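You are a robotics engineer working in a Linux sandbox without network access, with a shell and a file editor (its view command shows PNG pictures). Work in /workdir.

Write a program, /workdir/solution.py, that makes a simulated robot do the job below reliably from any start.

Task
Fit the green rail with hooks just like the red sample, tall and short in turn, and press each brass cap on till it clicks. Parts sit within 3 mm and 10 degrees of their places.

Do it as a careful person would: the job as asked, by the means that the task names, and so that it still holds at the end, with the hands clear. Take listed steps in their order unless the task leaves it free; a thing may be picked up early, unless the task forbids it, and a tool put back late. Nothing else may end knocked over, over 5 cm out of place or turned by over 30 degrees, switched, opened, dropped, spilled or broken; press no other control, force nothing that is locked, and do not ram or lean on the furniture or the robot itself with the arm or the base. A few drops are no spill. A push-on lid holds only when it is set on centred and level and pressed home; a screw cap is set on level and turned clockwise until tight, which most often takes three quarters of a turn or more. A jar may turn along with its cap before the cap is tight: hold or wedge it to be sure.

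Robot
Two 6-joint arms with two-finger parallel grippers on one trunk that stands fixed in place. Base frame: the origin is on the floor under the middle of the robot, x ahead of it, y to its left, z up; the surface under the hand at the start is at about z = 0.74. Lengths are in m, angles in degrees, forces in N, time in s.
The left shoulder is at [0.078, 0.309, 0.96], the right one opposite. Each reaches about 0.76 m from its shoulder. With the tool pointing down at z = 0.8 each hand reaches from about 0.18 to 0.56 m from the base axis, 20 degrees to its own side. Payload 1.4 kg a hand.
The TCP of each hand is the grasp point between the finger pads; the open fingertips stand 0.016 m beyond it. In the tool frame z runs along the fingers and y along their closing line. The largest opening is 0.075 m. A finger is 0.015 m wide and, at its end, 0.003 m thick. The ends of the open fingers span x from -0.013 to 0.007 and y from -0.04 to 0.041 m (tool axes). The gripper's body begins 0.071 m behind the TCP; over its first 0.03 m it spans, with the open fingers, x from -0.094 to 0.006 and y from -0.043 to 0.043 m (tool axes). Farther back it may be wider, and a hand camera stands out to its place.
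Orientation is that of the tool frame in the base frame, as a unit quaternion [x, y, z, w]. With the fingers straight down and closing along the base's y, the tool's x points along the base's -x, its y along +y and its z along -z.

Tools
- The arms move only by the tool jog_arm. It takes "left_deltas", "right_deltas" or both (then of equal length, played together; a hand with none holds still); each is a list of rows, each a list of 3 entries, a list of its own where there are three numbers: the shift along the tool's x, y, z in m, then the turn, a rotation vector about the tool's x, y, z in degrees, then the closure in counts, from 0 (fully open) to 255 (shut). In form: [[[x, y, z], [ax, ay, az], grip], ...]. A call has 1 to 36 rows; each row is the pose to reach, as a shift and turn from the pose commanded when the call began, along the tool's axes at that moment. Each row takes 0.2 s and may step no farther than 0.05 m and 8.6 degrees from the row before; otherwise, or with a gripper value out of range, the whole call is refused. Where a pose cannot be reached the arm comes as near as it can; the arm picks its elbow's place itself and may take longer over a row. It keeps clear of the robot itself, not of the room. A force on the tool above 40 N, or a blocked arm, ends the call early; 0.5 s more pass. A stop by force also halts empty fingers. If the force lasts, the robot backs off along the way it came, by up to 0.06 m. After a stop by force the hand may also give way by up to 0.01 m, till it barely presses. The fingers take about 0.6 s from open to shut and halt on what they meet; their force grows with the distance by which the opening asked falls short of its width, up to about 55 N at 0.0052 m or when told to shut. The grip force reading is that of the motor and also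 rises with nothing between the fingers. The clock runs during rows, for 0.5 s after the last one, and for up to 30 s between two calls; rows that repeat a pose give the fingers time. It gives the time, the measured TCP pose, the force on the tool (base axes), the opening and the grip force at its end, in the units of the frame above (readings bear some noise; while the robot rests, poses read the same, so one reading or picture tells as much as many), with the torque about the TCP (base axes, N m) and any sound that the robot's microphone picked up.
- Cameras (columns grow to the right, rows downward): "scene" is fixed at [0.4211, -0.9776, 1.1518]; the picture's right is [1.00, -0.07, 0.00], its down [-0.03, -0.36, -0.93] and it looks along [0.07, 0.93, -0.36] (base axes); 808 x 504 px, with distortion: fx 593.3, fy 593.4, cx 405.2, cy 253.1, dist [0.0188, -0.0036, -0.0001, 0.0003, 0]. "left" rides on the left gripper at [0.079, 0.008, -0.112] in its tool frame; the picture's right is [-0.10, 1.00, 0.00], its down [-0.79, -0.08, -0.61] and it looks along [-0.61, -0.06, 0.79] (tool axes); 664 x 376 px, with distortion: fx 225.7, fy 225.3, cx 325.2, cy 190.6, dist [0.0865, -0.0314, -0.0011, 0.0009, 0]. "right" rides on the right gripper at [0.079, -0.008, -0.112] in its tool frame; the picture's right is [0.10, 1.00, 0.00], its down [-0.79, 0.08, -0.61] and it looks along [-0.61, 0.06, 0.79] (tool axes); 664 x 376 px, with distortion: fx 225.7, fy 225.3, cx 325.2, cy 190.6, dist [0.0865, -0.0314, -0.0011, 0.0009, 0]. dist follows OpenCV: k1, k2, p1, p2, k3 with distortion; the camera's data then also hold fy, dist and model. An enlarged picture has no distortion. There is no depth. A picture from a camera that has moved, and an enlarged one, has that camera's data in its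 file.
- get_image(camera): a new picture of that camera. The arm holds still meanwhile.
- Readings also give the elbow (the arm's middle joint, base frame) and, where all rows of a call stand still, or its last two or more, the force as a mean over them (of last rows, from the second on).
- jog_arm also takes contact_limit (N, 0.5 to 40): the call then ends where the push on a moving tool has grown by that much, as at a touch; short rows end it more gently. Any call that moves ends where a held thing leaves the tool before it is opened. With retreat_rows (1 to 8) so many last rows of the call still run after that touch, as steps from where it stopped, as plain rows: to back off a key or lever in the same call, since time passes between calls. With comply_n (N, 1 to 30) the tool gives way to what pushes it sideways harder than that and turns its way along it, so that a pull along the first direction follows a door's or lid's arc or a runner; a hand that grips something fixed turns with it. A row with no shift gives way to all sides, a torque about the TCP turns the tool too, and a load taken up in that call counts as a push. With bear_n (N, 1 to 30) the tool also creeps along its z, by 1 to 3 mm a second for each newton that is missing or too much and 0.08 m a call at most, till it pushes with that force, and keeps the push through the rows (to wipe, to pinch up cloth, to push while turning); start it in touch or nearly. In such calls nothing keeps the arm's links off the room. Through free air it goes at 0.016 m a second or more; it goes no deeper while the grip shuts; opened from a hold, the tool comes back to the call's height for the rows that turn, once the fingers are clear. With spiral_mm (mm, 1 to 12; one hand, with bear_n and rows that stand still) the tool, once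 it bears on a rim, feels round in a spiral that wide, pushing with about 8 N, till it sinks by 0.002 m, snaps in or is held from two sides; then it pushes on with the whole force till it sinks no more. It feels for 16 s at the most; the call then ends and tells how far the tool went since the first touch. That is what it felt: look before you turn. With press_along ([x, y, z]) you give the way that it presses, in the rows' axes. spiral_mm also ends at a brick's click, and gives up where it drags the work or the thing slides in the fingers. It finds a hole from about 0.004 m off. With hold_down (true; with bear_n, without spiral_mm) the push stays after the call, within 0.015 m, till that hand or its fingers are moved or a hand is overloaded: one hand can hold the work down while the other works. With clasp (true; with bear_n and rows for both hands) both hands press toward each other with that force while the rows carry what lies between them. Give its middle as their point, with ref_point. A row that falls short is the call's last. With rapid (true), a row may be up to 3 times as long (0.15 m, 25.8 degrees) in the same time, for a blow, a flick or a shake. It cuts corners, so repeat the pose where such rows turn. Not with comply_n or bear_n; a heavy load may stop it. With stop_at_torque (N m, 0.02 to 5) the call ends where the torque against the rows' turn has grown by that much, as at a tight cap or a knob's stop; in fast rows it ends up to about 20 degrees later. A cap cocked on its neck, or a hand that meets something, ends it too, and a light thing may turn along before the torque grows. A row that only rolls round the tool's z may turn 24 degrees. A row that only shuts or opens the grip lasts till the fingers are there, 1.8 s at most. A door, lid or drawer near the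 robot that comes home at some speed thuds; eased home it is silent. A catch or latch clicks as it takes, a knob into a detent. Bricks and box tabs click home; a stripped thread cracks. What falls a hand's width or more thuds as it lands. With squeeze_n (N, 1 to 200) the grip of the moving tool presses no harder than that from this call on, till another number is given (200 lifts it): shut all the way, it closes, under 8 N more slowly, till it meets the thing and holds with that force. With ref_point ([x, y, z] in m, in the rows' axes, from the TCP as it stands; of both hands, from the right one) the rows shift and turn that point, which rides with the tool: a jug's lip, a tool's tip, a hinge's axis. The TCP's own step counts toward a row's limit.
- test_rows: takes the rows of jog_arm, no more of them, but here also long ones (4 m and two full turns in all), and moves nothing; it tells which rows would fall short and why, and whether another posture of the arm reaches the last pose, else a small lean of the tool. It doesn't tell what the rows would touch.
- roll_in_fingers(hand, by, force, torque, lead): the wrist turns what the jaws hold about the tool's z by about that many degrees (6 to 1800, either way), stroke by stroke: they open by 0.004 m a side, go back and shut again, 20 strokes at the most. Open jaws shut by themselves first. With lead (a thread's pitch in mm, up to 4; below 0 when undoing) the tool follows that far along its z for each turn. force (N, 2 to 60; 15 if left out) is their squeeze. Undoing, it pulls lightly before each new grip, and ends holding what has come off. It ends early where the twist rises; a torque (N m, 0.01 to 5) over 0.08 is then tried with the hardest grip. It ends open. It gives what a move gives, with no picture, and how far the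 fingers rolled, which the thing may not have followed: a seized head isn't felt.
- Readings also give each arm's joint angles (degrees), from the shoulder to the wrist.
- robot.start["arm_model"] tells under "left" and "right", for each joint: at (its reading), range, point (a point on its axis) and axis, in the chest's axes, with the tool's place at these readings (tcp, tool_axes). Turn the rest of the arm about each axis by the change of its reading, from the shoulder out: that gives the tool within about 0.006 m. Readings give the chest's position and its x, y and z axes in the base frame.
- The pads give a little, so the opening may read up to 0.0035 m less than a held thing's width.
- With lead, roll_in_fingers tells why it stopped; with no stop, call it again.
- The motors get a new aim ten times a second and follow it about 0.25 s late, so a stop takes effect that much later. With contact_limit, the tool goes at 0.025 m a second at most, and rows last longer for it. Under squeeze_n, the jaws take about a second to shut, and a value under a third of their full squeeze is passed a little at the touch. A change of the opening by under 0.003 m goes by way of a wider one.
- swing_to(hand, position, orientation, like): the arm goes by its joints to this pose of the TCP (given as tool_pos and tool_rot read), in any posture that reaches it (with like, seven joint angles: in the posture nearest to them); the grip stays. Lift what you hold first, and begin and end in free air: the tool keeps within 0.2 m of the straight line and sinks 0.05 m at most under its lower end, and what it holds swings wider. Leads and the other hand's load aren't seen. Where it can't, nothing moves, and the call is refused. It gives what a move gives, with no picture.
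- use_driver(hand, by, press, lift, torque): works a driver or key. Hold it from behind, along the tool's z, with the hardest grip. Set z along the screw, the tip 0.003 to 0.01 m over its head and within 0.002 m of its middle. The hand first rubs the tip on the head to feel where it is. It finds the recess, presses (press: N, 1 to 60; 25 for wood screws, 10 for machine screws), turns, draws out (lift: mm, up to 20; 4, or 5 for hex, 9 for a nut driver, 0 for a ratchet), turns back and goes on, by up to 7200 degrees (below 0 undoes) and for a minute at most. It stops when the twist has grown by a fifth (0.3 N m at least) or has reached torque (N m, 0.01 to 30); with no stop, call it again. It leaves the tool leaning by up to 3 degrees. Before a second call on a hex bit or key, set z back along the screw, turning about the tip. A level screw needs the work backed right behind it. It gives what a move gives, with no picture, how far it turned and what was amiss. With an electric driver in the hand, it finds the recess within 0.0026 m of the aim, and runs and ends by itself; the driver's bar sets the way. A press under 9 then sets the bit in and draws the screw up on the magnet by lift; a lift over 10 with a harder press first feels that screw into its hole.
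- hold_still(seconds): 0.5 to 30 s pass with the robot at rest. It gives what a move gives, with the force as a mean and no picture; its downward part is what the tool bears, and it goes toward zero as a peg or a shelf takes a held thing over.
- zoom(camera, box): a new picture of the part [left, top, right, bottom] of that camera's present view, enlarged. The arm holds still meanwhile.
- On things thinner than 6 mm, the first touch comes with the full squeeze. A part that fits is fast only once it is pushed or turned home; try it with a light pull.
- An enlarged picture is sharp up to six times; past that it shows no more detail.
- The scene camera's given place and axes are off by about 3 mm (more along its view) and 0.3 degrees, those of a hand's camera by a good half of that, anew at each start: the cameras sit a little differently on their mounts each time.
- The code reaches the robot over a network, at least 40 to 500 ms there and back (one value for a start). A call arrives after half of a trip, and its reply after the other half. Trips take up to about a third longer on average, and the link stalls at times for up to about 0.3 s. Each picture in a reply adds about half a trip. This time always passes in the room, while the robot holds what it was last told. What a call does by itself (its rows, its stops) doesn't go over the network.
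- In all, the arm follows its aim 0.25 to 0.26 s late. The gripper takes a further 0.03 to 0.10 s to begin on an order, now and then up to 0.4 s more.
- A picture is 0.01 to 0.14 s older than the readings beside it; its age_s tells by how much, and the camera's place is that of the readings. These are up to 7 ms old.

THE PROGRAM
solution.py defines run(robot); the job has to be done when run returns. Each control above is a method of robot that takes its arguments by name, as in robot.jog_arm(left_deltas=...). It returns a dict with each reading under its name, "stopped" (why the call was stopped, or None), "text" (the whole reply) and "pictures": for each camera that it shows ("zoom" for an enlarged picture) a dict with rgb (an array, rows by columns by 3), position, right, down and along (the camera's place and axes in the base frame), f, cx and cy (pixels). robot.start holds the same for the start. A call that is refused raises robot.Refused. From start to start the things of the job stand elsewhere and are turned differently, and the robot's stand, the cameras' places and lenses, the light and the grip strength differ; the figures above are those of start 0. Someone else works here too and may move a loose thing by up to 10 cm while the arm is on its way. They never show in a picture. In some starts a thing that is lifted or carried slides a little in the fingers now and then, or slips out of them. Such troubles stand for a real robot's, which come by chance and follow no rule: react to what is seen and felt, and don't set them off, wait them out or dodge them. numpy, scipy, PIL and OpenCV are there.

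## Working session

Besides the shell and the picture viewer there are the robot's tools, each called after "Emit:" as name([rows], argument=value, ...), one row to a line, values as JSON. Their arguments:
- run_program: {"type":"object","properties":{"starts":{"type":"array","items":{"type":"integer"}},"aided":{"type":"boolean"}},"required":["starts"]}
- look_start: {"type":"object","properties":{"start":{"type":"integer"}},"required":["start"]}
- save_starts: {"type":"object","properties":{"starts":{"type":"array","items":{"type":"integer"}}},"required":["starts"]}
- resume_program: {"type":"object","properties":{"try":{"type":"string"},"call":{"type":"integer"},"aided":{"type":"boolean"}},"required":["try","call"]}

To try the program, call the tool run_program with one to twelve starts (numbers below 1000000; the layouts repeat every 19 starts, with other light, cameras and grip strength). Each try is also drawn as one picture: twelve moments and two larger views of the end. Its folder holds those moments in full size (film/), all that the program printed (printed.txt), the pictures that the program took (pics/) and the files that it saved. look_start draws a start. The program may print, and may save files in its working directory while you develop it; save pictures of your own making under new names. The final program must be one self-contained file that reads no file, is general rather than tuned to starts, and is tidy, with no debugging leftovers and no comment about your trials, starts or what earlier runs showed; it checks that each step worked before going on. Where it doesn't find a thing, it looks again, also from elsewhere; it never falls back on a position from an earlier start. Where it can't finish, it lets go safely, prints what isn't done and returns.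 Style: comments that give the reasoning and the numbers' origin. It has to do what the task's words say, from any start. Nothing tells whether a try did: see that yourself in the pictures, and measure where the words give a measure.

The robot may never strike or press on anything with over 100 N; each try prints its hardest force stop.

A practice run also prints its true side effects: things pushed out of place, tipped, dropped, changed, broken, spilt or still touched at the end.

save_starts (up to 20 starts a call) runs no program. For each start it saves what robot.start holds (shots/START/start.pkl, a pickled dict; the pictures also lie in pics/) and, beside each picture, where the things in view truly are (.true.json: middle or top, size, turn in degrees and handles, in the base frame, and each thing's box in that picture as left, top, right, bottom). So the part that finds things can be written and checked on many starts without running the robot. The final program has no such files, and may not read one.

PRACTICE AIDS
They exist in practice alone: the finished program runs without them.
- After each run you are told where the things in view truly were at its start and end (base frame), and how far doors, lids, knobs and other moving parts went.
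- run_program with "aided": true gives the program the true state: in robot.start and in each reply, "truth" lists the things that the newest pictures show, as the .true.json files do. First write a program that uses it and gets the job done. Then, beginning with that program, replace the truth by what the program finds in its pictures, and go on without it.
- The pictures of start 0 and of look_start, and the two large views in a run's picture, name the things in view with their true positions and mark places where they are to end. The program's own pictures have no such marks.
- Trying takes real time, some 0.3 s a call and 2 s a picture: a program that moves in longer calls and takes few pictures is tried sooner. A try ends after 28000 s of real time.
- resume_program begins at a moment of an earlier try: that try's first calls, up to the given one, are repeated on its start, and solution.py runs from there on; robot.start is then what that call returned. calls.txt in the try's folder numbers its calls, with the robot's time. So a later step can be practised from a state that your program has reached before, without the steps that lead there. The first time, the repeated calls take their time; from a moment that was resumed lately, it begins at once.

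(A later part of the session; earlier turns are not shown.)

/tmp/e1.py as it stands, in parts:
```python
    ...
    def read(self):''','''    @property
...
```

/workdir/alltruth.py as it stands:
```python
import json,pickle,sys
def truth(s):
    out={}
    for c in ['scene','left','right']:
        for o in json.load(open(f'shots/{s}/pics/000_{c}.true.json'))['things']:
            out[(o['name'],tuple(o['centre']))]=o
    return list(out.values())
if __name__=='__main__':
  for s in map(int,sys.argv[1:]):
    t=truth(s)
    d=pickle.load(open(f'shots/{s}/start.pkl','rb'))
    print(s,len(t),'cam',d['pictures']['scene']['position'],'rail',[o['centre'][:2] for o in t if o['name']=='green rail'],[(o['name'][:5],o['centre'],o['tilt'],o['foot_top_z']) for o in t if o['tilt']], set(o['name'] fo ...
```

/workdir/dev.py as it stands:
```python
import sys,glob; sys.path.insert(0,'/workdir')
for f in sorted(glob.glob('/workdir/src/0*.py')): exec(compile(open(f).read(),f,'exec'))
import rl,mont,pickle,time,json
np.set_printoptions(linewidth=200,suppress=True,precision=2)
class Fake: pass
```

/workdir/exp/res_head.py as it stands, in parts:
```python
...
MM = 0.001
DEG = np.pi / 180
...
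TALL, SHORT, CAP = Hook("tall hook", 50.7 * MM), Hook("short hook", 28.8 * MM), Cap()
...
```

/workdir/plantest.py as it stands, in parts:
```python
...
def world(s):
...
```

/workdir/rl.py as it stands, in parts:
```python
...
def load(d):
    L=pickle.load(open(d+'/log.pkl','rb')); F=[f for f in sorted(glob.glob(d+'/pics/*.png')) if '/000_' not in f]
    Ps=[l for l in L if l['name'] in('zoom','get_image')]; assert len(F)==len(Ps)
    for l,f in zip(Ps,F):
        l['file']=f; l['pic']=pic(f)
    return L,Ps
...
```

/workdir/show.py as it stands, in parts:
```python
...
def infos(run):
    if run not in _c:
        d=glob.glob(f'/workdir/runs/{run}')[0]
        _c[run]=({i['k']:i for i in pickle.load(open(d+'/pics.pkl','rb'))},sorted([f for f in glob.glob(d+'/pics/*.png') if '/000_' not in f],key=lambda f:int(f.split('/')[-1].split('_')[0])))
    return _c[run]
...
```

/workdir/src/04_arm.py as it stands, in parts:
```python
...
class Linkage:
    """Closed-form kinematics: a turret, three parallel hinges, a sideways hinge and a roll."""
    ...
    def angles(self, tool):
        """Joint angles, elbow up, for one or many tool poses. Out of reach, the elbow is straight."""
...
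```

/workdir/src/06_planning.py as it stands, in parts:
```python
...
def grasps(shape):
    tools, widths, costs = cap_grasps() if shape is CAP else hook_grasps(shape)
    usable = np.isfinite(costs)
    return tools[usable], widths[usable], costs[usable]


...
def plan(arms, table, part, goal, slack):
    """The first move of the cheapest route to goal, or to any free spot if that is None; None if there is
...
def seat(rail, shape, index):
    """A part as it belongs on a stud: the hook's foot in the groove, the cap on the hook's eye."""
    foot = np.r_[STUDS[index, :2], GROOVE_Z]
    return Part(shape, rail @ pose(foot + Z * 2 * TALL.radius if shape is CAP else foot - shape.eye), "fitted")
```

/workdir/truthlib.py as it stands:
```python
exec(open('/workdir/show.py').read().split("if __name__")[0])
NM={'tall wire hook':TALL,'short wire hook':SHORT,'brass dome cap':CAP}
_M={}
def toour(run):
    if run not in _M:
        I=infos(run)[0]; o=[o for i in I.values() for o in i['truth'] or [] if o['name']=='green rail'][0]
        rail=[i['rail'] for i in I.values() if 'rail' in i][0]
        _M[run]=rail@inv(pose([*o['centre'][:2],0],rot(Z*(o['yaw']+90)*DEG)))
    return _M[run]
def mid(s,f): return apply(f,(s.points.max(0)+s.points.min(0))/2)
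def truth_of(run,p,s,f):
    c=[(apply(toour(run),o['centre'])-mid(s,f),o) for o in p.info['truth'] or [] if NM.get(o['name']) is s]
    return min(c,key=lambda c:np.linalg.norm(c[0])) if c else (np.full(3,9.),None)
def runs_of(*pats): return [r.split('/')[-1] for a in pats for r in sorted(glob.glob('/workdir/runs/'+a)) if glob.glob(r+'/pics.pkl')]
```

Emit:
run_program(starts=[17,19,20,24,25,7,8,29,30,14,15,35], aided=true)

```text
start 17: the program ran to its end; ended at 1018 s after 637 calls; force stops 0; side effects: none; picture: runs/016_start17/film.png
truly, at the start (base frame, m): tall wire hook middle [0.537, 0.164, 0.777], turned -23.0 degrees; short wire hook middle [0.687, -0.125, 0.766], turned -7.0 degrees; tall wire hook middle [0.467, -0.416, 0.777], turned -173.0 degrees; short wire hook middle [0.574, 0.012, 0.766], turned 41.0 degrees; tall wire hook middle [0.493, 0.231, 0.777], turned 75.0 degrees; brass dome cap middle [0.426, 0.01, 0.747], turned -139.0 degrees; brass dome cap middle [0.643, -0.254, 0.759], turned 103.0 degrees; brass dome cap middle [0.647, 0.018, 0.759], turned 29.0 degrees; brass dome cap middle [0.438, -0.229, 0.747], turned -9.0 degrees; brass dome cap middle [0.576, -0.388, 0.759], turned 70.0 degrees; green rail middle [0.503, -0.15, 0.763], turned -90.0 degrees
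truly, at the end (base frame, m): tall wire hook middle [0.505, 0.018, 0.789], turned -89.0 degrees; short wire hook middle [0.504, -0.235, 0.778], turned -91.0 degrees; tall wire hook middle [0.506, -0.318, 0.789], turned -91.0 degrees; short wire hook middle [0.505, -0.066, 0.778], turned -91.0 degrees; tall wire hook middle [0.504, -0.15, 0.789], turned -92.0 degrees; brass dome cap middle [0.517, -0.066, 0.774], turned 151.0 degrees; brass dome cap middle [0.517, -0.234, 0.774], turned 103.0 degrees; brass dome cap middle [0.517, 0.018, 0.774], turned 26.0 degrees; brass dome cap middle [0.517, -0.15, 0.774], turned -9.0 degrees; brass dome cap middle [0.517, -0.318, 0.774], turned 70.0 degrees; green rail middle [0.503, -0.15, 0.763], turned -90.0 degrees

start 19: the program ran to its end; ended at 34 s after 17 calls; force stops 0; side effects: none; picture: runs/016_start19/film.png
truly, at the start (base frame, m): tall wire hook middle [0.348, -0.156, 0.765], turned 30.0 degrees; short wire hook middle [0.594, -0.3, 0.766], turned 76.0 degrees; tall wire hook middle [0.511, -0.355, 0.777], turned -32.0 degrees; short wire hook middle [0.617, -0.124, 0.766], turned -176.0 degrees; tall wire hook middle [0.522, 0.206, 0.777], turned -43.0 degrees; brass dome cap middle [0.372, -0.026, 0.747], turned -95.0 degrees; brass dome cap middle [0.455, 0.208, 0.759], turned -177.0 degrees; brass dome cap middle [0.625, 0.141, 0.759], turned -8.0 degrees; brass dome cap middle [0.509, -0.051, 0.759], turned -120.0 degrees; brass dome cap middle [0.519, -0.497, 0.759], turned 110.0 degrees; green rail middle [0.453, -0.15, 0.763], turned -90.0 degrees; hook rail job board middle [0.671, -0.15, 0.786], turned -90.0 degrees
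truly, at the end (base frame, m): tall wire hook middle [0.348, -0.156, 0.765], turned 30.0 degrees; short wire hook middle [0.594, -0.3, 0.766], turned 76.0 degrees; tall wire hook middle [0.511, -0.355, 0.777], turned -32.0 degrees; short wire hook middle [0.617, -0.124, 0.766], turned -176.0 degrees; brass dome cap middle [0.372, -0.026, 0.747], turned -95.0 degrees; brass dome cap middle [0.455, 0.208, 0.759], turned -177.0 degrees; brass dome cap middle [0.625, 0.141, 0.759], turned -8.0 degrees; brass dome cap middle [0.509, -0.051, 0.759], turned -120.0 degrees; brass dome cap middle [0.519, -0.497, 0.759], turned 110.0 degrees; green rail middle [0.453, -0.15, 0.763], turned -90.0 degrees
Stopped: the left arm cannot reach a pose.
Not done: the tall hook on stud 1 from the right.
Not done: the short hook on stud 2 from the right.
Not done: the tall hook on stud 3 from the right.
Not done: the short hook on stud 4 from the right.
Not done: the tall hook on stud 5 from the right.
Not done: the cap on stud 1 from the right.
Not done: the cap on stud 2 from the right.
Not done: the cap on stud 3 from the right.
Not done: the cap on stud 4 from the right.
Not done: the cap on stud 5 from the right.

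start 20: the program ran to its end; ended at 843 s after 589 calls; force stops 0; side effects: none; picture: runs/016_start20/film.png
truly, at the start (base frame, m): tall wire hook middle [0.633, 0.075, 0.777], turned 15.0 degrees; short wire hook middle [0.377, -0.144, 0.754], turned 48.0 degrees; tall wire hook middle [0.368, -0.204, 0.765], turned 58.0 degrees; short wire hook middle [0.56, 0.098, 0.766], turned 135.0 degrees; tall wire hook middle [0.465, 0.351, 0.777], turned 6.0 degrees; brass dome cap middle [0.58, -0.103, 0.759], turned 150.0 degrees; brass dome cap middle [0.407, 0.299, 0.759], turned 86.0 degrees; brass dome cap middle [0.527, 0.018, 0.759], turned 106.0 degrees; brass dome cap middle [0.59, -0.355, 0.759], turned -170.0 degrees; brass dome cap middle [0.372, -0.301, 0.747], turned 155.0 degrees; green rail middle [0.453, -0.05, 0.763], turned -90.0 degrees; hook rail job board middle [0.671, -0.05, 0.786], turned -90.0 degrees
truly, at the end (base frame, m): tall wire hook middle [0.456, -0.051, 0.789], turned -90.0 degrees; short wire hook middle [0.455, -0.134, 0.778], turned -90.0 degrees; tall wire hook middle [0.455, -0.218, 0.789], turned -90.0 degrees; short wire hook middle [0.456, 0.034, 0.778], turned -88.0 degrees; tall wire hook middle [0.456, 0.117, 0.789], turned -89.0 degrees; brass dome cap middle [0.468, -0.05, 0.774], turned 118.0 degrees; brass dome cap middle [0.468, 0.118, 0.774], turned -22.0 degrees; brass dome cap middle [0.468, 0.034, 0.774], turned 114.0 degrees; brass dome cap middle [0.468, -0.218, 0.774], turned -171.0 degrees; brass dome cap middle [0.468, -0.134, 0.774], turned 173.0 degrees

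start 24: the program ran to its end; ended at 906 s after 663 calls; force stops 0; side effects: none; picture: runs/016_start24/film.png
truly, at the start (base frame, m): tall wire hook middle [0.624, 0.051, 0.777], turned 80.0 degrees; short wire hook middle [0.465, -0.345, 0.766], turned -132.0 degrees; tall wire hook middle [0.536, -0.29, 0.777], turned -48.0 degrees; short wire hook middle [0.635, -0.03, 0.766], turned 89.0 degrees; tall wire hook middle [0.504, 0.284, 0.777], turned 104.0 degrees; brass dome cap middle [0.375, 0.154, 0.747], turned 86.0 degrees; brass dome cap middle [0.371, -0.087, 0.747], turned -20.0 degrees; brass dome cap middle [0.639, -0.226, 0.759], turned 3.0 degrees; brass dome cap middle [0.541, 0.08, 0.759], turned -161.0 degrees; brass dome cap middle [0.595, -0.304, 0.759], turned -166.0 degrees; green rail middle [0.453, -0.05, 0.763], turned -90.0 degrees
truly, at the end (base frame, m): tall wire hook middle [0.455, -0.05, 0.789], turned -92.0 degrees; short wire hook middle [0.455, -0.134, 0.778], turned -90.0 degrees; tall wire hook middle [0.456, -0.218, 0.789], turned -90.0 degrees; short wire hook middle [0.454, 0.034, 0.778], turned -89.0 degrees; tall wire hook middle [0.455, 0.118, 0.789], turned -90.0 degrees; brass dome cap middle [0.468, 0.034, 0.774], turned 37.0 degrees; brass dome cap middle [0.468, -0.05, 0.774], turned -110.0 degrees; brass dome cap middle [0.468, -0.134, 0.774], turned 5.0 degrees; brass dome cap middle [0.468, 0.118, 0.774], turned -150.0 degrees; brass dome cap middle [0.468, -0.218, 0.774], turned -166.0 degrees
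Trying again: the cap has been moved.

start 25: the program ran to its end; ended at 906 s after 603 calls; force stops 0; side effects: none; picture: runs/016_start25/film.png
truly, at the start (base frame, m): tall wire hook middle [0.599, 0.133, 0.777], turned 163.0 degrees; short wire hook middle [0.575, -0.148, 0.766], turned 103.0 degrees; tall wire hook middle [0.464, -0.239, 0.777], turned 28.0 degrees; short wire hook middle [0.483, 0.287, 0.766], turned -74.0 degrees; tall wire hook middle [0.536, 0.097, 0.777], turned -21.0 degrees; brass dome cap middle [0.638, 0.065, 0.759], turned 132.0 degrees; brass dome cap middle [0.367, -0.034, 0.747], turned 97.0 degrees; brass dome cap middle [0.608, 0.228, 0.759], turned 174.0 degrees; brass dome cap middle [0.505, -0.309, 0.759], turned -69.0 degrees; brass dome cap middle [0.588, 0.015, 0.759], turned 125.0 degrees; green rail middle [0.453, 0.0, 0.763], turned -90.0 degrees; hook rail job board middle [0.671, 0.0, 0.786], turned -90.0 degrees
truly, at the end (base frame, m): tall wire hook middle [0.455, 0.0, 0.789], turned -90.0 degrees; short wire hook middle [0.456, -0.085, 0.778], turned -90.0 degrees; tall wire hook middle [0.454, -0.168, 0.789], turned -90.0 degrees; short wire hook middle [0.456, 0.083, 0.778], turned -89.0 degrees; tall wire hook middle [0.456, 0.167, 0.789], turned -90.0 degrees; brass dome cap middle [0.468, 0.084, 0.774], turned 157.0 degrees; brass dome cap middle [0.468, -0.084, 0.774], turned 117.0 degrees; brass dome cap middle [0.468, 0.168, 0.774], turned 171.0 degrees; brass dome cap middle [0.468, -0.168, 0.774], turned -61.0 degrees; brass dome cap middle [0.468, 0.0, 0.774], turned 153.0 degrees

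start 7: the program ran to its end; ended at 1117 s after 630 calls; force stops 0; side effects: none; picture: runs/016_start7/film.png
truly, at the start (base frame, m): tall wire hook middle [0.573, 0.103, 0.777], turned -99.0 degrees; short wire hook middle [0.503, -0.263, 0.766], turned 161.0 degrees; tall wire hook middle [0.498, -0.177, 0.777], turned 103.0 degrees; short wire hook middle [0.43, 0.364, 0.766], turned 115.0 degrees; tall wire hook middle [0.514, 0.216, 0.777], turned -55.0 degrees; brass dome cap middle [0.615, 0.156, 0.759], turned 149.0 degrees; brass dome cap middle [0.385, 0.029, 0.747], turned -139.0 degrees; brass dome cap middle [0.583, 0.262, 0.759], turned -80.0 degrees; brass dome cap middle [0.588, -0.277, 0.759], turned 115.0 degrees; brass dome cap middle [0.618, -0.015, 0.759], turned 63.0 degrees
truly, at the end (base frame, m): tall wire hook middle [0.454, 0.05, 0.789], turned -90.0 degrees; short wire hook middle [0.455, -0.034, 0.778], turned -90.0 degrees; tall wire hook middle [0.454, -0.119, 0.789], turned -90.0 degrees; short wire hook middle [0.453, 0.133, 0.778], turned -90.0 degrees; tall wire hook middle [0.454, 0.217, 0.789], turned -89.0 degrees; brass dome cap middle [0.467, 0.134, 0.774], turned 145.0 degrees; brass dome cap middle [0.467, -0.034, 0.774], turned -113.0 degrees; brass dome cap middle [0.467, 0.218, 0.774], turned -133.0 degrees; brass dome cap middle [0.467, -0.118, 0.774], turned 114.0 degrees; brass dome cap middle [0.467, 0.05, 0.774], turned 78.0 degrees
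Trying again: the short hook cannot be set down as it is held.

start 8: the program ran to its end; ended at 959 s after 657 calls; force stops 0; side effects: none; picture: runs/016_start8/film.png
truly, at the start (base frame, m): tall wire hook middle [0.494, 0.293, 0.777], turned -177.0 degrees; short wire hook middle [0.541, -0.373, 0.766], turned 35.0 degrees; tall wire hook middle [0.358, -0.332, 0.765], turned 42.0 degrees; short wire hook middle [0.638, -0.055, 0.766], turned -10.0 degrees; tall wire hook middle [0.491, 0.197, 0.777], turned 85.0 degrees; brass dome cap middle [0.412, 0.267, 0.759], turned -45.0 degrees; brass dome cap middle [0.608, 0.325, 0.759], turned -114.0 degrees; brass dome cap middle [0.519, -0.138, 0.759], turned 58.0 degrees; brass dome cap middle [0.387, 0.003, 0.747], turned -43.0 degrees; brass dome cap middle [0.483, -0.277, 0.759], turned -164.0 degrees; green rail middle [0.453, -0.05, 0.763], turned -90.0 degrees; hook rail job board middle [0.671, -0.05, 0.786], turned -90.0 degrees
truly, at the end (base frame, m): tall wire hook middle [0.456, 0.118, 0.789], turned -90.0 degrees; short wire hook middle [0.454, -0.134, 0.778], turned -90.0 degrees; tall wire hook middle [0.455, -0.217, 0.789], turned -90.0 degrees; short wire hook middle [0.456, 0.034, 0.778], turned -89.0 degrees; tall wire hook middle [0.454, -0.05, 0.789], turned -90.0 degrees; brass dome cap middle [0.468, 0.118, 0.774], turned -105.0 degrees; brass dome cap middle [0.468, 0.034, 0.774], turned -115.0 degrees; brass dome cap middle [0.468, -0.134, 0.774], turned 59.0 degrees; brass dome cap middle [0.468, -0.05, 0.774], turned -44.0 degrees; brass dome cap middle [0.468, -0.218, 0.774], turned -113.0 degrees

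start 29: the program ran to its end; ended at 28 s after 16 calls; force stops 0; side effects: none; picture: runs/016_start29/film.png
truly, at the start (base frame, m): tall wire hook middle [0.375, 0.231, 0.765], turned -89.0 degrees; short wire hook middle [0.641, -0.082, 0.766], turned -13.0 degrees; tall wire hook middle [0.497, -0.355, 0.777], turned 72.0 degrees; short wire hook middle [0.613, 0.282, 0.766], turned -2.0 degrees; tall wire hook middle [0.549, 0.357, 0.777], turned -136.0 degrees; brass dome cap middle [0.51, 0.303, 0.759], turned -104.0 degrees; brass dome cap middle [0.448, 0.256, 0.759], turned -75.0 degrees; brass dome cap middle [0.636, 0.013, 0.759], turned 152.0 degrees; brass dome cap middle [0.367, -0.063, 0.747], turned 77.0 degrees; brass dome cap middle [0.592, -0.112, 0.759], turned 22.0 degrees
truly, at the end (base frame, m): tall wire hook middle [0.375, 0.231, 0.765], turned -89.0 degrees; short wire hook middle [0.641, -0.082, 0.766], turned -13.0 degrees; tall wire hook middle [0.497, -0.355, 0.777], turned 72.0 degrees; short wire hook middle [0.613, 0.282, 0.766], turned -2.0 degrees; tall wire hook middle [0.549, 0.357, 0.777], turned -136.0 degrees; brass dome cap middle [0.51, 0.303, 0.759], turned -104.0 degrees; brass dome cap middle [0.448, 0.256, 0.759], turned -75.0 degrees; brass dome cap middle [0.636, 0.013, 0.759], turned 152.0 degrees; brass dome cap middle [0.367, -0.063, 0.747], turned 77.0 degrees; brass dome cap middle [0.592, -0.112, 0.759], turned 22.0 degrees
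Stopped: the left arm cannot reach a pose.
Not done: the tall hook on stud 1 from the right.
Not done: the short hook on stud 2 from the right.
Not done: the tall hook on stud 3 from the right.
Not done: the short hook on stud 4 from the right.
Not done: the tall hook on stud 5 from the right.
Not done: the cap on stud 1 from the right.
Not done: the cap on stud 2 from the right.
Not done: the cap on stud 3 from the right.
Not done: the cap on stud 4 from the right.
Not done: the cap on stud 5 from the right.

start 30: the program ran to its end; ended at 1085 s after 642 calls; force stops 0; side effects: none; picture: runs/016_start30/film.png
truly, at the start (base frame, m): tall wire hook middle [0.504, 0.334, 0.777], turned -79.0 degrees; short wire hook middle [0.639, -0.325, 0.766], turned 104.0 degrees; tall wire hook middle [0.475, -0.299, 0.777], turned -100.0 degrees; short wire hook middle [0.427, 0.27, 0.754], turned 34.0 degrees; tall wire hook middle [0.515, 0.386, 0.777], turned 45.0 degrees; brass dome cap middle [0.647, 0.337, 0.759], turned -145.0 degrees; brass dome cap middle [0.573, 0.143, 0.759], turned 28.0 degrees; brass dome cap middle [0.584, -0.239, 0.759], turned -118.0 degrees; brass dome cap middle [0.415, -0.183, 0.747], turned -108.0 degrees; brass dome cap middle [0.416, -0.007, 0.747], turned 35.0 degrees; green rail middle [0.503, 0.0, 0.763], turned -90.0 degrees
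truly, at the end (base frame, m): tall wire hook middle [0.506, 0.0, 0.789], turned -90.0 degrees; short wire hook middle [0.506, -0.085, 0.778], turned -90.0 degrees; tall wire hook middle [0.506, -0.168, 0.789], turned -90.0 degrees; short wire hook middle [0.505, 0.084, 0.778], turned -89.0 degrees; tall wire hook middle [0.505, 0.168, 0.789], turned -90.0 degrees; brass dome cap middle [0.518, 0.168, 0.774], turned -147.0 degrees; brass dome cap middle [0.518, 0.084, 0.774], turned 27.0 degrees; brass dome cap middle [0.518, -0.084, 0.774], turned -118.0 degrees; brass dome cap middle [0.518, -0.168, 0.774], turned -118.0 degrees; brass dome cap middle [0.518, 0.0, 0.774], turned -6.0 degrees
Trying again: the short hook has slid in the fingers.

start 14: the program did not end by itself; ended at 288 s after 171 calls; force stops 0; side effects: none; picture: runs/016_start14/film.png
truly, at the start (base frame, m): tall wire hook middle [0.455, 0.416, 0.777], turned 159.0 degrees; short wire hook middle [0.605, -0.186, 0.766], turned 155.0 degrees; tall wire hook middle [0.356, -0.228, 0.747], turned -150.0 degrees; short wire hook middle [0.538, 0.409, 0.766], turned 39.0 degrees; tall wire hook middle [0.552, 0.097, 0.777], turned -98.0 degrees; brass dome cap middle [0.625, -0.044, 0.759], turned 93.0 degrees; brass dome cap middle [0.61, 0.217, 0.759], turned 144.0 degrees; brass dome cap middle [0.387, 0.127, 0.747], turned -29.0 degrees; brass dome cap middle [0.457, -0.286, 0.759], turned 66.0 degrees; brass dome cap middle [0.461, -0.229, 0.759], turned 87.0 degrees; green rail middle [0.453, 0.05, 0.763], turned -90.0 degrees
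truly, at the end (base frame, m): tall wire hook middle [0.455, 0.416, 0.777], turned 159.0 degrees; short wire hook middle [0.605, -0.186, 0.766], turned 155.0 degrees; tall wire hook middle [0.356, -0.228, 0.747], turned -150.0 degrees; short wire hook middle [0.538, 0.409, 0.766], turned 39.0 degrees; tall wire hook middle [0.552, 0.097, 0.777], turned -98.0 degrees; brass dome cap middle [0.625, -0.044, 0.759], turned 93.0 degrees; brass dome cap middle [0.61, 0.217, 0.759], turned 144.0 degrees; brass dome cap middle [0.387, 0.127, 0.747], turned -29.0 degrees; brass dome cap middle [0.457, -0.286, 0.759], turned 66.0 degrees; brass dome cap middle [0.461, -0.229, 0.759], turned 87.0 degrees; green rail middle [0.453, 0.05, 0.763], turned -90.0 degrees; hook rail job board middle [0.671, 0.05, 0.786], turned -90.0 degrees

start 15: the program ran to its end; ended at 1098 s after 651 calls; force stops 0; side effects: none; picture: runs/016_start15/film.png
truly, at the start (base frame, m): tall wire hook middle [0.546, 0.09, 0.777], turned -150.0 degrees; short wire hook middle [0.441, -0.286, 0.766], turned -4.0 degrees; tall wire hook middle [0.618, -0.283, 0.777], turned 14.0 degrees; short wire hook middle [0.474, 0.269, 0.766], turned 58.0 degrees; tall wire hook middle [0.59, 0.247, 0.777], turned 151.0 degrees; brass dome cap middle [0.588, -0.179, 0.759], turned 116.0 degrees; brass dome cap middle [0.39, -0.019, 0.752], turned -29.0 degrees; brass dome cap middle [0.61, 0.022, 0.759], turned -19.0 degrees; brass dome cap middle [0.374, -0.298, 0.747], turned 102.0 degrees; brass dome cap middle [0.363, 0.08, 0.747], turned -165.0 degrees; green rail middle [0.453, -0.05, 0.763], turned -90.0 degrees; hook rail job board middle [0.671, -0.05, 0.786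], turned -90.0 degrees
truly, at the end (base frame, m): tall wire hook middle [0.456, -0.05, 0.789], turned -89.0 degrees; short wire hook middle [0.456, -0.134, 0.778], turned -89.0 degrees; tall wire hook middle [0.455, -0.219, 0.789], turned -90.0 degrees; short wire hook middle [0.454, 0.034, 0.778], turned -91.0 degrees; tall wire hook middle [0.455, 0.118, 0.789], turned -91.0 degrees; brass dome cap middle [0.468, -0.218, 0.774], turned 115.0 degrees; brass dome cap middle [0.468, -0.134, 0.774], turned -52.0 degrees; brass dome cap middle [0.468, 0.034, 0.774], turned 0.0 degrees; brass dome cap middle [0.468, -0.05, 0.774], turned 66.0 degrees; brass dome cap middle [0.468, 0.118, 0.774], turned -144.0 degrees

start 35: the program ran to its end; ended at 1141 s after 826 calls; force stops 0; side effects: none; picture: runs/016_start35/film.png
truly, at the start (base frame, m): tall wire hook middle [0.523, 0.158, 0.777], turned 174.0 degrees; short wire hook middle [0.486, -0.353, 0.766], turned 130.0 degrees; tall wire hook middle [0.541, -0.04, 0.777], turned 34.0 degrees; short wire hook middle [0.628, 0.164, 0.766], turned 44.0 degrees; tall wire hook middle [0.571, 0.083, 0.777], turned -16.0 degrees; brass dome cap middle [0.459, 0.205, 0.759], turned -83.0 degrees; brass dome cap middle [0.376, 0.242, 0.747], turned -85.0 degrees; brass dome cap middle [0.378, 0.166, 0.747], turned -53.0 degrees; brass dome cap middle [0.372, -0.298, 0.747], turned -13.0 degrees; brass dome cap middle [0.572, -0.193, 0.759], turned -57.0 degrees; green rail middle [0.453, -0.05, 0.763], turned -90.0 degrees
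truly, at the end (base frame, m): tall wire hook middle [0.456, 0.118, 0.789], turned -90.0 degrees; short wire hook middle [0.455, -0.134, 0.778], turned -92.0 degrees; tall wire hook middle [0.455, -0.218, 0.789], turned -91.0 degrees; short wire hook middle [0.456, 0.034, 0.778], turned -90.0 degrees; tall wire hook middle [0.454, -0.05, 0.789], turned -90.0 degrees; brass dome cap middle [0.468, -0.05, 0.774], turned -24.0 degrees; brass dome cap middle [0.468, 0.034, 0.774], turned -144.0 degrees; brass dome cap middle [0.468, -0.134, 0.774], turned -115.0 degrees; brass dome cap middle [0.468, 0.118, 0.774], turned 84.0 degrees; brass dome cap middle [0.468, -0.218, 0.774], turned -94.0 degrees
Trying again: the hook has left its stud.
Trying again: the cap is not as it was.
```

```bash
cd /workdir && tail -22 runs/016_start14/dbg.txt | cut -c1-220; for s in 19 29; do echo == $s; cat runs/016_start$s/dbg.txt | cut -c1-200; cut -c1-120 runs/016_start$s/calls.txt | tail -14; done; grep -h calibrated runs/016_*/dbg.txt | awk '{print $4, $5}' | cut -c1-6 | tr '\n' ';'
```

```text
[133 222s] lower 759.2 -0.8 -2.2
[134 222s] lower 757.6 -0.4 -0.6
[135 223s] lower 755.8 -0.2 -0.9
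[136 224s] lower 754.6 0.6 1.6
[137 225s] lower 754.5 2.4 4.2
[137 225s] touch [0.5 -0. 0.8] miss -0.4 sigma 0.7
[140 230s] pic35 1.1s 10 | cap upright [460 -278 759] 0.98 ; cap upright [390 136 747] 0.58 ; tall left side [368 -212 747] 0.93
[142 234s] pic36 1.6s 10 | cap upright [460 -279 759] 0.97 ; cap upright [464 -223 759] 0.98 ; cap upright [628 -38 759] 1.00 ; tall upright [546 104 768] 0.88 ; short upright [611 -175 760] 0.82
[144 238s] pic37 0.9s 10 | cap upright [628 -39 759] 0.94 ; short upright [610 -176 760] 0.90
[146 241s] pic38 0.0s 10 | 
[148 243s] pic39 1.0s 10 | cap upright [459 -281 759] 1.00 ; cap upright [463 -224 759] 0.99 ; short upright [611 -175 760] 0.88
[150 246s] pic40 1.0s 10 | cap upright [463 -222 759] 0.99 ; tall left side [367 -213 748] 0.95
[152 250s] pic41 0.2s 10 | cap upright [463 -221 759] 0.99 ; cap upright [459 -278 759] 0.99
[154 252s] pic42 0.9s 10 | tall left side [369 -212 747] 0.93
[156 257s] pic43 1.0s 10 | cap upright [464 -221 759] 1.00 ; tall left side [368 -212 747] 0.97
[158 261s] pic44 0.2s 10 | short upright [610 -175 760] 0.99
[160 264s] pic45 0.1s 10 | cap upright [627 -39 759] 0.99
[163 274s] pic46 0.9s 10 | tall upright [546 106 768] 0.74
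[165 278s] pic47 0.3s 10 | cap upright [612 226 759] 1.00 ; tall upright [546 107 768] 0.92
[167 282s] pic48 0.3s 10 | cap upright [390 133 747] 0.84
[169 285s] pic49 0.2s 10 | short upright [542 413 760] 1.00
[171 287s] pic50 0.4s 10 | tall upright [459 433 768] 0.99
== 19
[4 11s] mount left [-1.9 0.7 2.1]
[17 34s] cpu 0.890294386
4 10.9 s zoom
5 11.2 s zoom
6 12.6 s jog_arm
7 12.8 s zoom
8 16.9 s jog_arm
9 17.0 s zoom
10 20.7 s jog_arm
11 20.9 s zoom
12 22.3 s jog_arm
13 23.4 s jog_arm
14 24.7 s jog_arm
15 25.8 s jog_arm
16 31.8 s jog_arm
17 33.5 s jog_arm
== 29
[4 8s] mount left [-2. -0.7 3.9]
[16 28s] cpu 1.057709254
3 8.4 s jog_arm
4 8.5 s zoom
5 8.7 s zoom
6 10.1 s jog_arm
7 10.2 s zoom
8 14.0 s jog_arm
9 14.2 s zoom
10 17.5 s jog_arm
11 17.6 s zoom
12 19.0 s jog_arm
13 20.0 s jog_arm
14 21.3 s jog_arm
15 22.3 s jog_arm
16 28.2 s jog_arm
9 1.79;9 1.45;9 1.30;9 1.30;9 1.73;9 1.00;9 1.62;9 1.21;9 1.77;9 1.25;9 1.39;9 1.53;9 2.14;9 2.09;9 2.58;9 3.34;9 1.36;9 1.05;9 1.61;9 1.30;
```

```bash
cd /workdir && for s in 7 35 30; do echo == $s; grep -B9 TROUBLE runs/016_start$s/dbg.txt | grep -v lower | cut -c1-200; done; grep -h "over pic" runs/016_*/dbg.txt | sed 's/.*ERR \[//; s/\].*//' | python3 -c "
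import sys,numpy as np
a=np.array([[float(x) for x in l.split()] for l in sys.stdin if 'over' not in l and len(l.split())==3]); print(len(a),a.mean(0),a.std(0),abs(a).max(0))"; grep -c HIGH runs/016_*/dbg.txt | tr '\n' ' '
```

```text
== 7
[222 448s] sighted pic58 fitted [-0.4 -0.5 0.1] [-0.2 0.5 0.1] 1.00 ERR [-0.2 0.4 -0.4] tilt 0/1 yaw -0
[222 448s] MOVE 1 right short hook upright [507.1 -254.1 760.3] w 14 lean 1 -> fitted [452.2 -30. 772. ]
[224 453s] pic59 0.9s 9 | cap upright [591 -272 759] 0.99 ; short upright [507 -253 760] 0.82
[227 461s] sighted pic60 upright [-0.3 0.5 -0.4] [1.1 -0.6 -0.3] 0.81 ERR [1.1 -0.5 -0.1] tilt 0/2 yaw -0
[235 474s] shut 13.7 14.2 miss [0.5 0.5 -0. ]
[239 482s] sighted pic62 held [0.9 0. 0.8] [0.2 -1.3 0.2] 0.76 ERR [0.5 0.3 -2.1] tilt 2/1 yaw 0
[239 482s] sighted pic62 held [3.3 0.1 -1.9] [1. -2.1 0.3] 0.75 ERR [-1.8 0.2 0.5] tilt 2/2 yaw 0
[239 482s] firm
[239 482s] TROUBLE the short hook cannot be set down as it is held
== 35
[494 723s] pic106 0.2s 5 | cap upright [438 299 759] 0.94 ; cap upright [451 202 759] 0.97
[494 723s] MOVE 5 right cap upright [567.9 -195.7 759. ] w 22 lean 24 -> fitted [462. -222.1 773.4]
[497 730s] pic107 0.1s 5 | cap upright [575 -195 759] 0.99
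[500 733s] sighted pic108 upright [-1. -1.7 -0.3] [-0.3 0.2 0. ] 0.98 ERR [-6.7 0.2 0.3] tilt 0/0
[508 742s] shut 20.2 22.0 miss [0.2 -0.7 -0.7]
[512 746s] sighted pic110 held [-0.6 -0.1 -0.7] [0. -0.3 0. ] 0.91 ERR [-41.9 -8. -29.8] tilt 5/2
[512 746s] sighted pic110 held [-0.8 -0.2 -0.6] [-0.7 -0.9 -0. ] 0.92 ERR [-41.7 -8. -29.8] tilt 5/2
[512 746s] firm
[512 746s] sighted pic109 fitted [0.2 -0.4 -0. ] [0.1 0.1 0. ] 0.04 ERR [-45.7 0.2 -7.3] tilt 98/0 yaw -0
[512 746s] TROUBLE the hook has left its stud
--
[633 922s] sighted pic132 fitted [0.8 0.5 0.1] [-0.4 0.7 -0.5] 0.92 ERR [-0.5 -1.5 -0.4] tilt 0/1 yaw -0
[633 922s] MOVE 5 right cap upright [535.6 -181.6 759. ] w 22 lean 18 -> fitted [462. -222.1 773.4]
[635 925s] pic133 0.1s 5 | cap upright [524 -182 759] 0.99
[635 925s] TROUBLE the cap is not as it was
== 30
[238 444s] pic58 0.1s 9 | short upright [351 -59 748] 1.00
[238 444s] MOVE 1 right short hook upright [350.9 -59. 748. ] w 14 lean 12 -> fitted [500.2 -83.7 772. ]
[241 453s] pic59 0.2s 9 | cap upright [418 -4 747] 1.00 ; short upright [350 -58 748] 0.93
[244 460s] sighted pic60 upright [-0. 0.2 0.4] [1.2 0.2 0.3] 0.94 ERR [0.2 -3.2 -0.7] tilt 0/1 yaw -2
[250 470s] shut 14.1 14.2 miss [-0.4 1. -0.2]
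[254 476s] sighted pic62 held [-0.5 -0.4 -0.6] [-0.3 0.4 0.1] 0.62 ERR [2.5 -0.6 -3.4] tilt 2/0 yaw -0
[254 476s] sighted pic62 held [-1.2 -0.4 -0.7] [-0.6 3. 0.4] 0.71 ERR [3. -0.6 -3. ] tilt 2/3 yaw -0
[254 476s] SLID
[254 476s] TROUBLE the short hook has slid in the fingers
91 [-0.10769231 -0.09450549 -0.01098901] [0.87958916 0.72329567 0.72026408] [2.3 2.  2.1]
runs/016_start14/dbg.txt:0 runs/016_start15/dbg.txt:0 runs/016_start17/dbg.txt:0 runs/016_start19/dbg.txt:0 runs/016_start20/dbg.txt:0 runs/016_start24/dbg.txt:0 runs/016_start25/dbg.txt:0 runs/016_start29/dbg.txt:0 runs/016_start30/dbg.txt:0 runs/016_start35/dbg.txt:0 runs/016_start7/dbg.txt:0 runs/016_start8/dbg.txt:0 
```

```bash
cd /workdir && cat runs/016_start14/printed.txt | tail -5; tail -2 runs/016_start14/calls.txt; grep -v lower runs/016_start35/dbg.txt | grep -n -E "MOVE|calibrated|touch|TROUBLE|over|mount" | cut -c1-170 | head -50
```

```text
170 287.4 s jog_arm
171 287.5 s zoom
1:[4 10s] mount left [1.9 1.3 -0.8]
2:[24 44s] calibrated 9 2.581170406958721
4:[34 56s] touch [0.3 0.3 0.7] miss -2.7 sigma 1.7
6:[47 71s] touch [0.6 0.3 0.8] miss 2.3 sigma 2.5
8:[62 88s] touch [0.6 -0. 0.8] miss 0.5 sigma 0.9
15:[78 117s] mount right [-1.6 1.4 4. ]
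16:[98 150s] calibrated 9 3.3460307754969563
18:[109 164s] touch [0.3 -0.2 0.7] miss -1.4 sigma 1.9
20:[121 178s] touch [0.6 -0.3 0.7] miss 2.7 sigma 2.3
22:[135 196s] touch [0.5 -0.1 0.7] miss 0.6 sigma 0.7
39:[169 250s] MOVE 0 left tall hook upright [542.4 -50.8 768.4] w 14 lean 42 -> upright [350. -180. 756.3]
48:[200 303s] MOVE 0 right tall hook upright [353.4 -185.2 756.3] w 14 lean 6 -> fitted [441.2 -222.2 780.3]
55:[220 335s] over pic60 [0.2 -0.5 -0.2] ERR [1.4 -0.3 -0.8] tilt 0/0 yaw 0
57:[230 346s] MOVE 1 right short hook upright [483. -353.7 760. ] w 14 lean 18 -> upright [350. -180. 748.]
65:[261 385s] MOVE 1 right short hook upright [350.7 -182. 748.1] w 14 lean 12 -> fitted [443.5 -138.2 772. ]
72:[281 415s] over pic70 [0.2 -0.1 -0.8] ERR [-0.2 -0.5 -0. ] tilt 1/0 yaw -2
74:[291 425s] MOVE 2 left tall hook upright [561.4 73. 768.4] w 8 lean 31 -> upright [350. -60. 756.3]
83:[328 484s] MOVE 2 right tall hook upright [349.5 -62.6 756.3] w 14 lean 12 -> fitted [440.2 -54.2 780.3]
90:[346 506s] over pic81 [0.4 0.5 -0.1] ERR [-1.7 -0.3 -1.6] tilt 0/1 yaw 0
92:[357 517s] MOVE 3 left short hook upright [624.8 157.5 760.2] w 14 lean 42 -> upright [460. 330. 760.]
100:[387 562s] MOVE 3 left short hook upright [459.5 330.2 760. ] w 14 lean 12 -> fitted [442.5 29.8 772. ]
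107:[409 596s] over pic91 [0.1 -0.2 -0.4] ERR [0.8 0.9 -0. ] tilt 1/0 yaw -1
109:[421 608s] MOVE 4 left tall hook upright [516.9 164. 768.6] w 14 lean 11 -> fitted [439.2 113.8 780.3]
116:[439 638s] over pic97 [0.2 -0.4 0.3] ERR [1. -1.1 -0.5] tilt 0/0 yaw -1
118:[448 649s] MOVE 5 right cap dome [365.4 -303.4 747. ] w 22 lean 0 -> None None
122:[461 673s] handover room 20.803651054965233 [15.2 51.6 91. -67.5 65.6 89. ] [-14.4 42.4 71.7 42.4 -64.1 -100. ] [0.1 1. 0.1 0.5 0. 0.9]
136:[494 723s] MOVE 5 right cap upright [567.9 -195.7 759. ] w 22 lean 24 -> fitted [462. -222.1 773.4]
144:[512 746s] TROUBLE the hook has left its stud
154:[542 779s] MOVE 0 right tall hook leaning [407.5 -222.4 774. ] w 14 lean 18 -> back [350. -330. 751.1]
163:[575 833s] MOVE 0 right tall hook back [349.7 -332.3 751.2] w 14 lean 36 -> upright [350. -180. 756.3]
171:[603 879s] MOVE 0 right tall hook upright [349.8 -185.6 756.4] w 14 lean 6 -> fitted [441.2 -222.2 780.3]
178:[622 909s] over pic131 [0.2 -0.1 0.3] ERR [1.8 -2. -0.8] tilt 1/0 yaw -1
180:[633 922s] MOVE 5 right cap upright [535.6 -181.6 759. ] w 22 lean 18 -> fitted [462. -222.1 773.4]
182:[635 925s] TROUBLE the cap is not as it was
185:[643 933s] MOVE 5 right cap upright [544. -179.4 759. ] w 22 lean 24 -> fitted [462. -222.1 773.4]
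193:[664 959s] over pic140 [0.3 0.3 -0.2] ERR [0.1 0.4 1.5] tilt 0/0
195:[680 974s] MOVE 6 right cap upright [370.1 161. 747. ] w 22 lean 30 -> fitted [461.5 -138.1 773.4]
203:[698 996s] over pic145 [-0.5 -0.4 0.1] ERR [-0.3 -1.7 -0.1] tilt 1/0
205:[712 1010s] MOVE 7 left cap upright [450.8 202.2 759. ] w 22 lean 24 -> fitted [461. -54.1 773.4]
213:[735 1040s] over pic150 [-0.1 0. -0.2] ERR [-0.7 0.6 0.7] tilt 0/0
215:[750 1055s] MOVE 8 left cap upright [370.9 238.5 747.1] w 22 lean 12 -> fitted [460.5 29.9 773.4]
223:[771 1080s] over pic155 [0.6 0.5 0.1] ERR [-0.2 -0.5 -0.2] tilt 0/0
225:[787 1095s] MOVE 9 left cap upright [438. 298.9 759. ] w 22 lean 6 -> fitted [460. 113.9 773.4]
233:[807 1118s] over pic160 [0.4 -0.4 -0.6] ERR [-1. -1. 0.2] tilt 0/0
```

```bash
cd /workdir && export OMP_NUM_THREADS=1 && cat show.py; cat > /tmp/t.py <<'EOF'
exec(open('/workdir/plantest.py').read().split("if __name__")[0])
import resource
print([len(grasps(s)[0]) for s in (TALL,SHORT,CAP)])
arms,tb=world(14)
p=[p for p in tb.loose if p.rest!='upright'][0]; print(p.rest,p.centre)
print(resource.getrusage(0).ru_maxrss/1e3)
t=time.time(); m=plan(arms,tb,p,seat(tb.rail,TALL,0),13*MM); print(time.time()-t, m and (m.result.rest,m.result.centre))
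print(resource.getrusage(0).ru_maxrss/1e3)
EOF
timeout 500 python3 /tmp/t.py; free -m
```

```text
exec(open('/workdir/dev.py').read())
SH={s.name:s for s in (TALL,SHORT,CAP)}
_c={}
def infos(run):
    if run not in _c:
        d=glob.glob(f'/workdir/runs/{run}')[0]
        _c[run]=({i['k']:i for i in pickle.load(open(d+'/pics.pkl','rb'))},sorted([f for f in glob.glob(d+'/pics/*.png') if '/000_' not in f],key=lambda f:int(f.split('/')[-1].split('_')[0])))
    return _c[run]
def getpic(run,k):
    I,F=infos(run); i=I[k]; sh=rl.pic(F[k-1])
    p=Picture(sh,i['camera'],i['gains'],sh['f']/i['scale']); p.tool=i['camera']@inv(i['mount']); p.hide_hand(p.tool,i['opening']); p.info=i; p.k=k; p.shot=sh; p.read=i['read']; p.mount=i['mount']
    return p
def draw(p,items=None,up=1,crop=None,gain=1.0):
    im=np.clip(255*(p.shot['rgb'][...,::-1]/255.)**gain,0,255).astype(np.uint8); im=cv2.resize(im,None,fx=up,fy=up,interpolation=cv2.INTER_CUBIC)
    items=[(SH[n],f) for n,f in p.info['draw']] if items is None else items
    for s,f in items:
        pts=s.silhouette(p,f)[0] if isinstance(s,Cap) else apply(f,s.points)
        for q in p.project(pts)[0]: cv2.circle(im,tuple(np.round((q+.5)*up-.5).astype(int)),1,(255,0,255),-1)
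    for c in cv2.findContours(cv2.resize((p.clear<.5).astype(np.uint8),None,fx=up,fy=up),cv2.RETR_LIST,cv2.CHAIN_APPROX_NONE)[0]: im[c[::3,0,1],c[::3,0,0]]=(0,0,255)
    if crop is not None and items:
        c=p.project(apply(items[0][1],items[0][0].centre)); r=int(crop*c[1]*up); im=cv2.getRectSubPix(im,(2*r,2*r),tuple(map(float,c[0]*up)))
    cv2.putText(im,str(p.k),(5,22),0,0.8,(0,255,255),2); return im
if __name__=='__main__':
    run,cols,w=sys.argv[1],int(sys.argv[2]),int(sys.argv[3])
    mont.mont([draw(getpic(run,int(k)),gain=.8) for k in sys.argv[4:]],cols,'/workdir/pics/m.png',w)
[3675, 1635, 370]
right side [ 0.34 -0.23  0.75]
123.44
5.300495147705078 ('right side', array([ 0.35, -0.33,  0.75]))
792.892
               total        used        free      shared  buff/cache   available
Mem:            3984         495        3272          13         441        3489
Swap:              0           0           0
```

```bash
cd /workdir && export OMP_NUM_THREADS=1 && sed -n 505,516p runs/016_start35/calls.txt | cut -c1-200; cat > /tmp/t.py <<'EOF'
exec(open('/workdir/truthlib.py').read())
run='016_start35'; I=infos(run)[0]
st=pickle.load(open('shots/35/start.pkl','rb')); L={s:Linkage(st,s) for s in ('left','right')}
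print(L['right'].low/DEG,L['right'].high/DEG)
for k in list(range(100,114))+[133,134,135,136,137,138,139]:
    i=I[k]; print(k,i['n'],i['side'],(L[i['side']].angles(i['read'])/DEG).round(),(i['read'][:3,3]*1000).round())
EOF
python3 /tmp/t.py; grep -v lower runs/016_start35/dbg.txt | sed -n '118,136p;180,193p' | cut -c1-180; python3 show.py 016_start35 3 440 106 107 108 109 110 111
```

```text
505 739.0 s jog_arm
506 740.0 s jog_arm
507 741.2 s jog_arm
508 742.0 s jog_arm
509 744.3 s jog_arm
510 746.1 s jog_arm
511 746.2 s zoom
512 746.3 s zoom
513 747.6 s jog_arm
514 748.8 s jog_arm
515 750.4 s jog_arm
516 750.4 s zoom
[-148.    -88.     14.    -74.24  -88.   -118.  ] [173.   118.   161.24 101.76  88.   118.  ]
100 454 right [  9.  33. 100.  55.  -2. -81.] [ 372. -303.  775.]
101 463 right [ 15.  58.  77. -53.  64.  90.] [525.   1. 932.]
102 465 left [ -7.  46.  57.  72. -66. -79.] [495.  79. 981.]
103 467 left [-12.  45.  65.  54. -65. -92.] [489.  37. 965.]
104 476 left [-14.  45.  67.  46. -64. -98.] [487.  16. 956.]
105 478 left [ 0. 36. 73. 68.  0.  2.] [447. 304. 851.]
106 494 left [ 0. 36. 73. 67.  0.  2.] [447. 302. 848.]
107 497 right [12. 57. 37. 70. -1. -0.] [ 565. -199.  839.]
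108 500 right [12. 64. 38. 62. -1. -0.] [ 576. -198.  781.]
109 511 right [11. 31. 83. 50. -2.  1.] [ 468. -225.  846.]
110 512 right [11. 30. 83. 50. -2.  1.] [ 467. -225.  846.]
111 516 right [14. 50. 50. 66. -3.  5.] [ 535. -185.  843.]
112 532 right [15. 51. 48. 66. -4.  5.] [ 540. -183.  839.]
113 534 right [ 8. 27. 76. 70. -1. 37.] [ 433. -227.  892.]
133 635 right [14. 57. 35. 77. -3.  4.] [ 540. -186.  848.]
134 641 right [15. 51. 40. 83. -2.  2.] [ 508. -187.  881.]
135 643 right [11. 56. 32. 85. -1. 32.] [ 526. -187.  871.]
136 645 right [ 13.  53.  45.  68.   9. -25.] [ 544. -184.  840.]
137 648 right [ 13.  56.  54.  57.   9. -24.] [ 540. -181.  779.]
138 660 right [12. 31. 83. 50. -7. 12.] [ 463. -222.  840.]
139 661 right [12. 31. 83. 50. -7. 12.] [ 463. -222.  840.]
[448 649s] MOVE 5 right cap dome [365.4 -303.4 747. ] w 22 lean 0 -> None None
[451 658s] pic99 0.2s 5 | cap dome [365 -302 747] 0.79
[454 664s] sighted pic100 dome [0.5 -0.6 -0. ] [0.7 0.4 0. ] 0.76 ERR [1.8 -0.2 0. ] tilt 180/179
[460 670s] shut 20.0 22.0 miss [1. 0.1 0.5]
[461 673s] handover room 20.803651054965233 [15.2 51.6 91. -67.5 65.6 89. ] [-14.4 42.4 71.7 42.4 -64.1 -100. ] [0.1 1. 0.1 0.5 0. 0.9]
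[463 679s] sighted pic101 held [-0.2 0.1 0.1] [-0.1 0. -0.2] 0.65 ERR [-2.2 -0.4 0.9] tilt 84/84
[463 679s] sighted pic101 held [0.5 0.7 0.4] [0.5 0.5 -4.8] 0.67 ERR [-2.9 -1.1 0.6] tilt 84/83
[463 679s] firm
[465 686s] sighted pic102 held [-2.7 0.4 -1.3] [0. -0. 0.1] 0.76 ERR [0.5 -0.9 2.2] tilt 84/84
[467 688s] sighted pic103 held [-1.3 -0.6 1.5] [0.1 -0. 0.1] 0.78 ERR [0.8 0.7 0.7] tilt 84/84
[472 694s] shut 20.6 22.0 miss [0.3 -0.3 0.1]
[476 702s] sighted pic104 held [0. 0.5 -0.5] [0.3 -0.1 0.1] 0.91 ERR [0.4 0.3 1.2] tilt 84/83
[476 702s] sighted pic104 held [0.3 -0.8 -2.2] [3.6 -0.7 1.7] 0.89 ERR [0.1 1.6 2.9] tilt 84/80
[476 702s] firm
[478 707s] sighted pic105 held [0.5 0.3 0. ] [0. 0.1 -0. ] 0.93 ERR [0.3 -1.7 1. ] tilt 13/13
[478 707s] sighted pic105 held [1.4 0.2 -1.2] [-0.2 -1.7 0.1] 0.90 ERR [-0.6 -1.7 2.2] tilt 13/11
[478 707s] firm
[494 723s] pic106 0.2s 5 | cap upright [438 299 759] 0.94 ; cap upright [451 202 759] 0.97
[494 723s] MOVE 5 right cap upright [567.9 -195.7 759. ] w 22 lean 24 -> fitted [462. -222.1 773.4]
[633 922s] MOVE 5 right cap upright [535.6 -181.6 759. ] w 22 lean 18 -> fitted [462. -222.1 773.4]
[635 925s] pic133 0.1s 5 | cap upright [524 -182 759] 0.99
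[635 925s] TROUBLE the cap is not as it was
[641 930s] pic134 0.1s 5 | cap upright [540 -177 759] 0.99
[643 933s] pic135 0.1s 5 | cap upright [544 -179 759] 0.99
[643 933s] MOVE 5 right cap upright [544. -179.4 759. ] w 22 lean 24 -> fitted [462. -222.1 773.4]
[645 936s] pic136 0.1s 5 | cap upright [540 -178 759] 0.99
[648 942s] sighted pic137 upright [-1.4 -0.5 -0.9] [0. 0.3 0. ] 0.99 ERR [-2.4 -2.5 0.9] tilt 0/0
[657 951s] shut 20.3 22.0 miss [-0.5 0.4 -0.7]
[661 956s] sighted pic139 held [0.1 0.2 -0.3] [0.2 0.5 0. ] 0.81 ERR [0. 0.7 0.8] tilt 1/1
[661 956s] sighted pic139 held [0.5 0.2 -0.7] [1.2 1.5 0. ] 0.78 ERR [-0.4 0.7 1.1] tilt 1/2
[661 956s] firm
[661 956s] sighted pic138 fitted [0.3 -1.1 0.8] [-0.3 0.4 -1. ] 0.92 ERR [0.1 0.2 -1.1] tilt 0/1 yaw 0
[664 959s] over pic140 [0.3 0.3 -0.2] ERR [0.1 0.4 1.5] tilt 0/0
```

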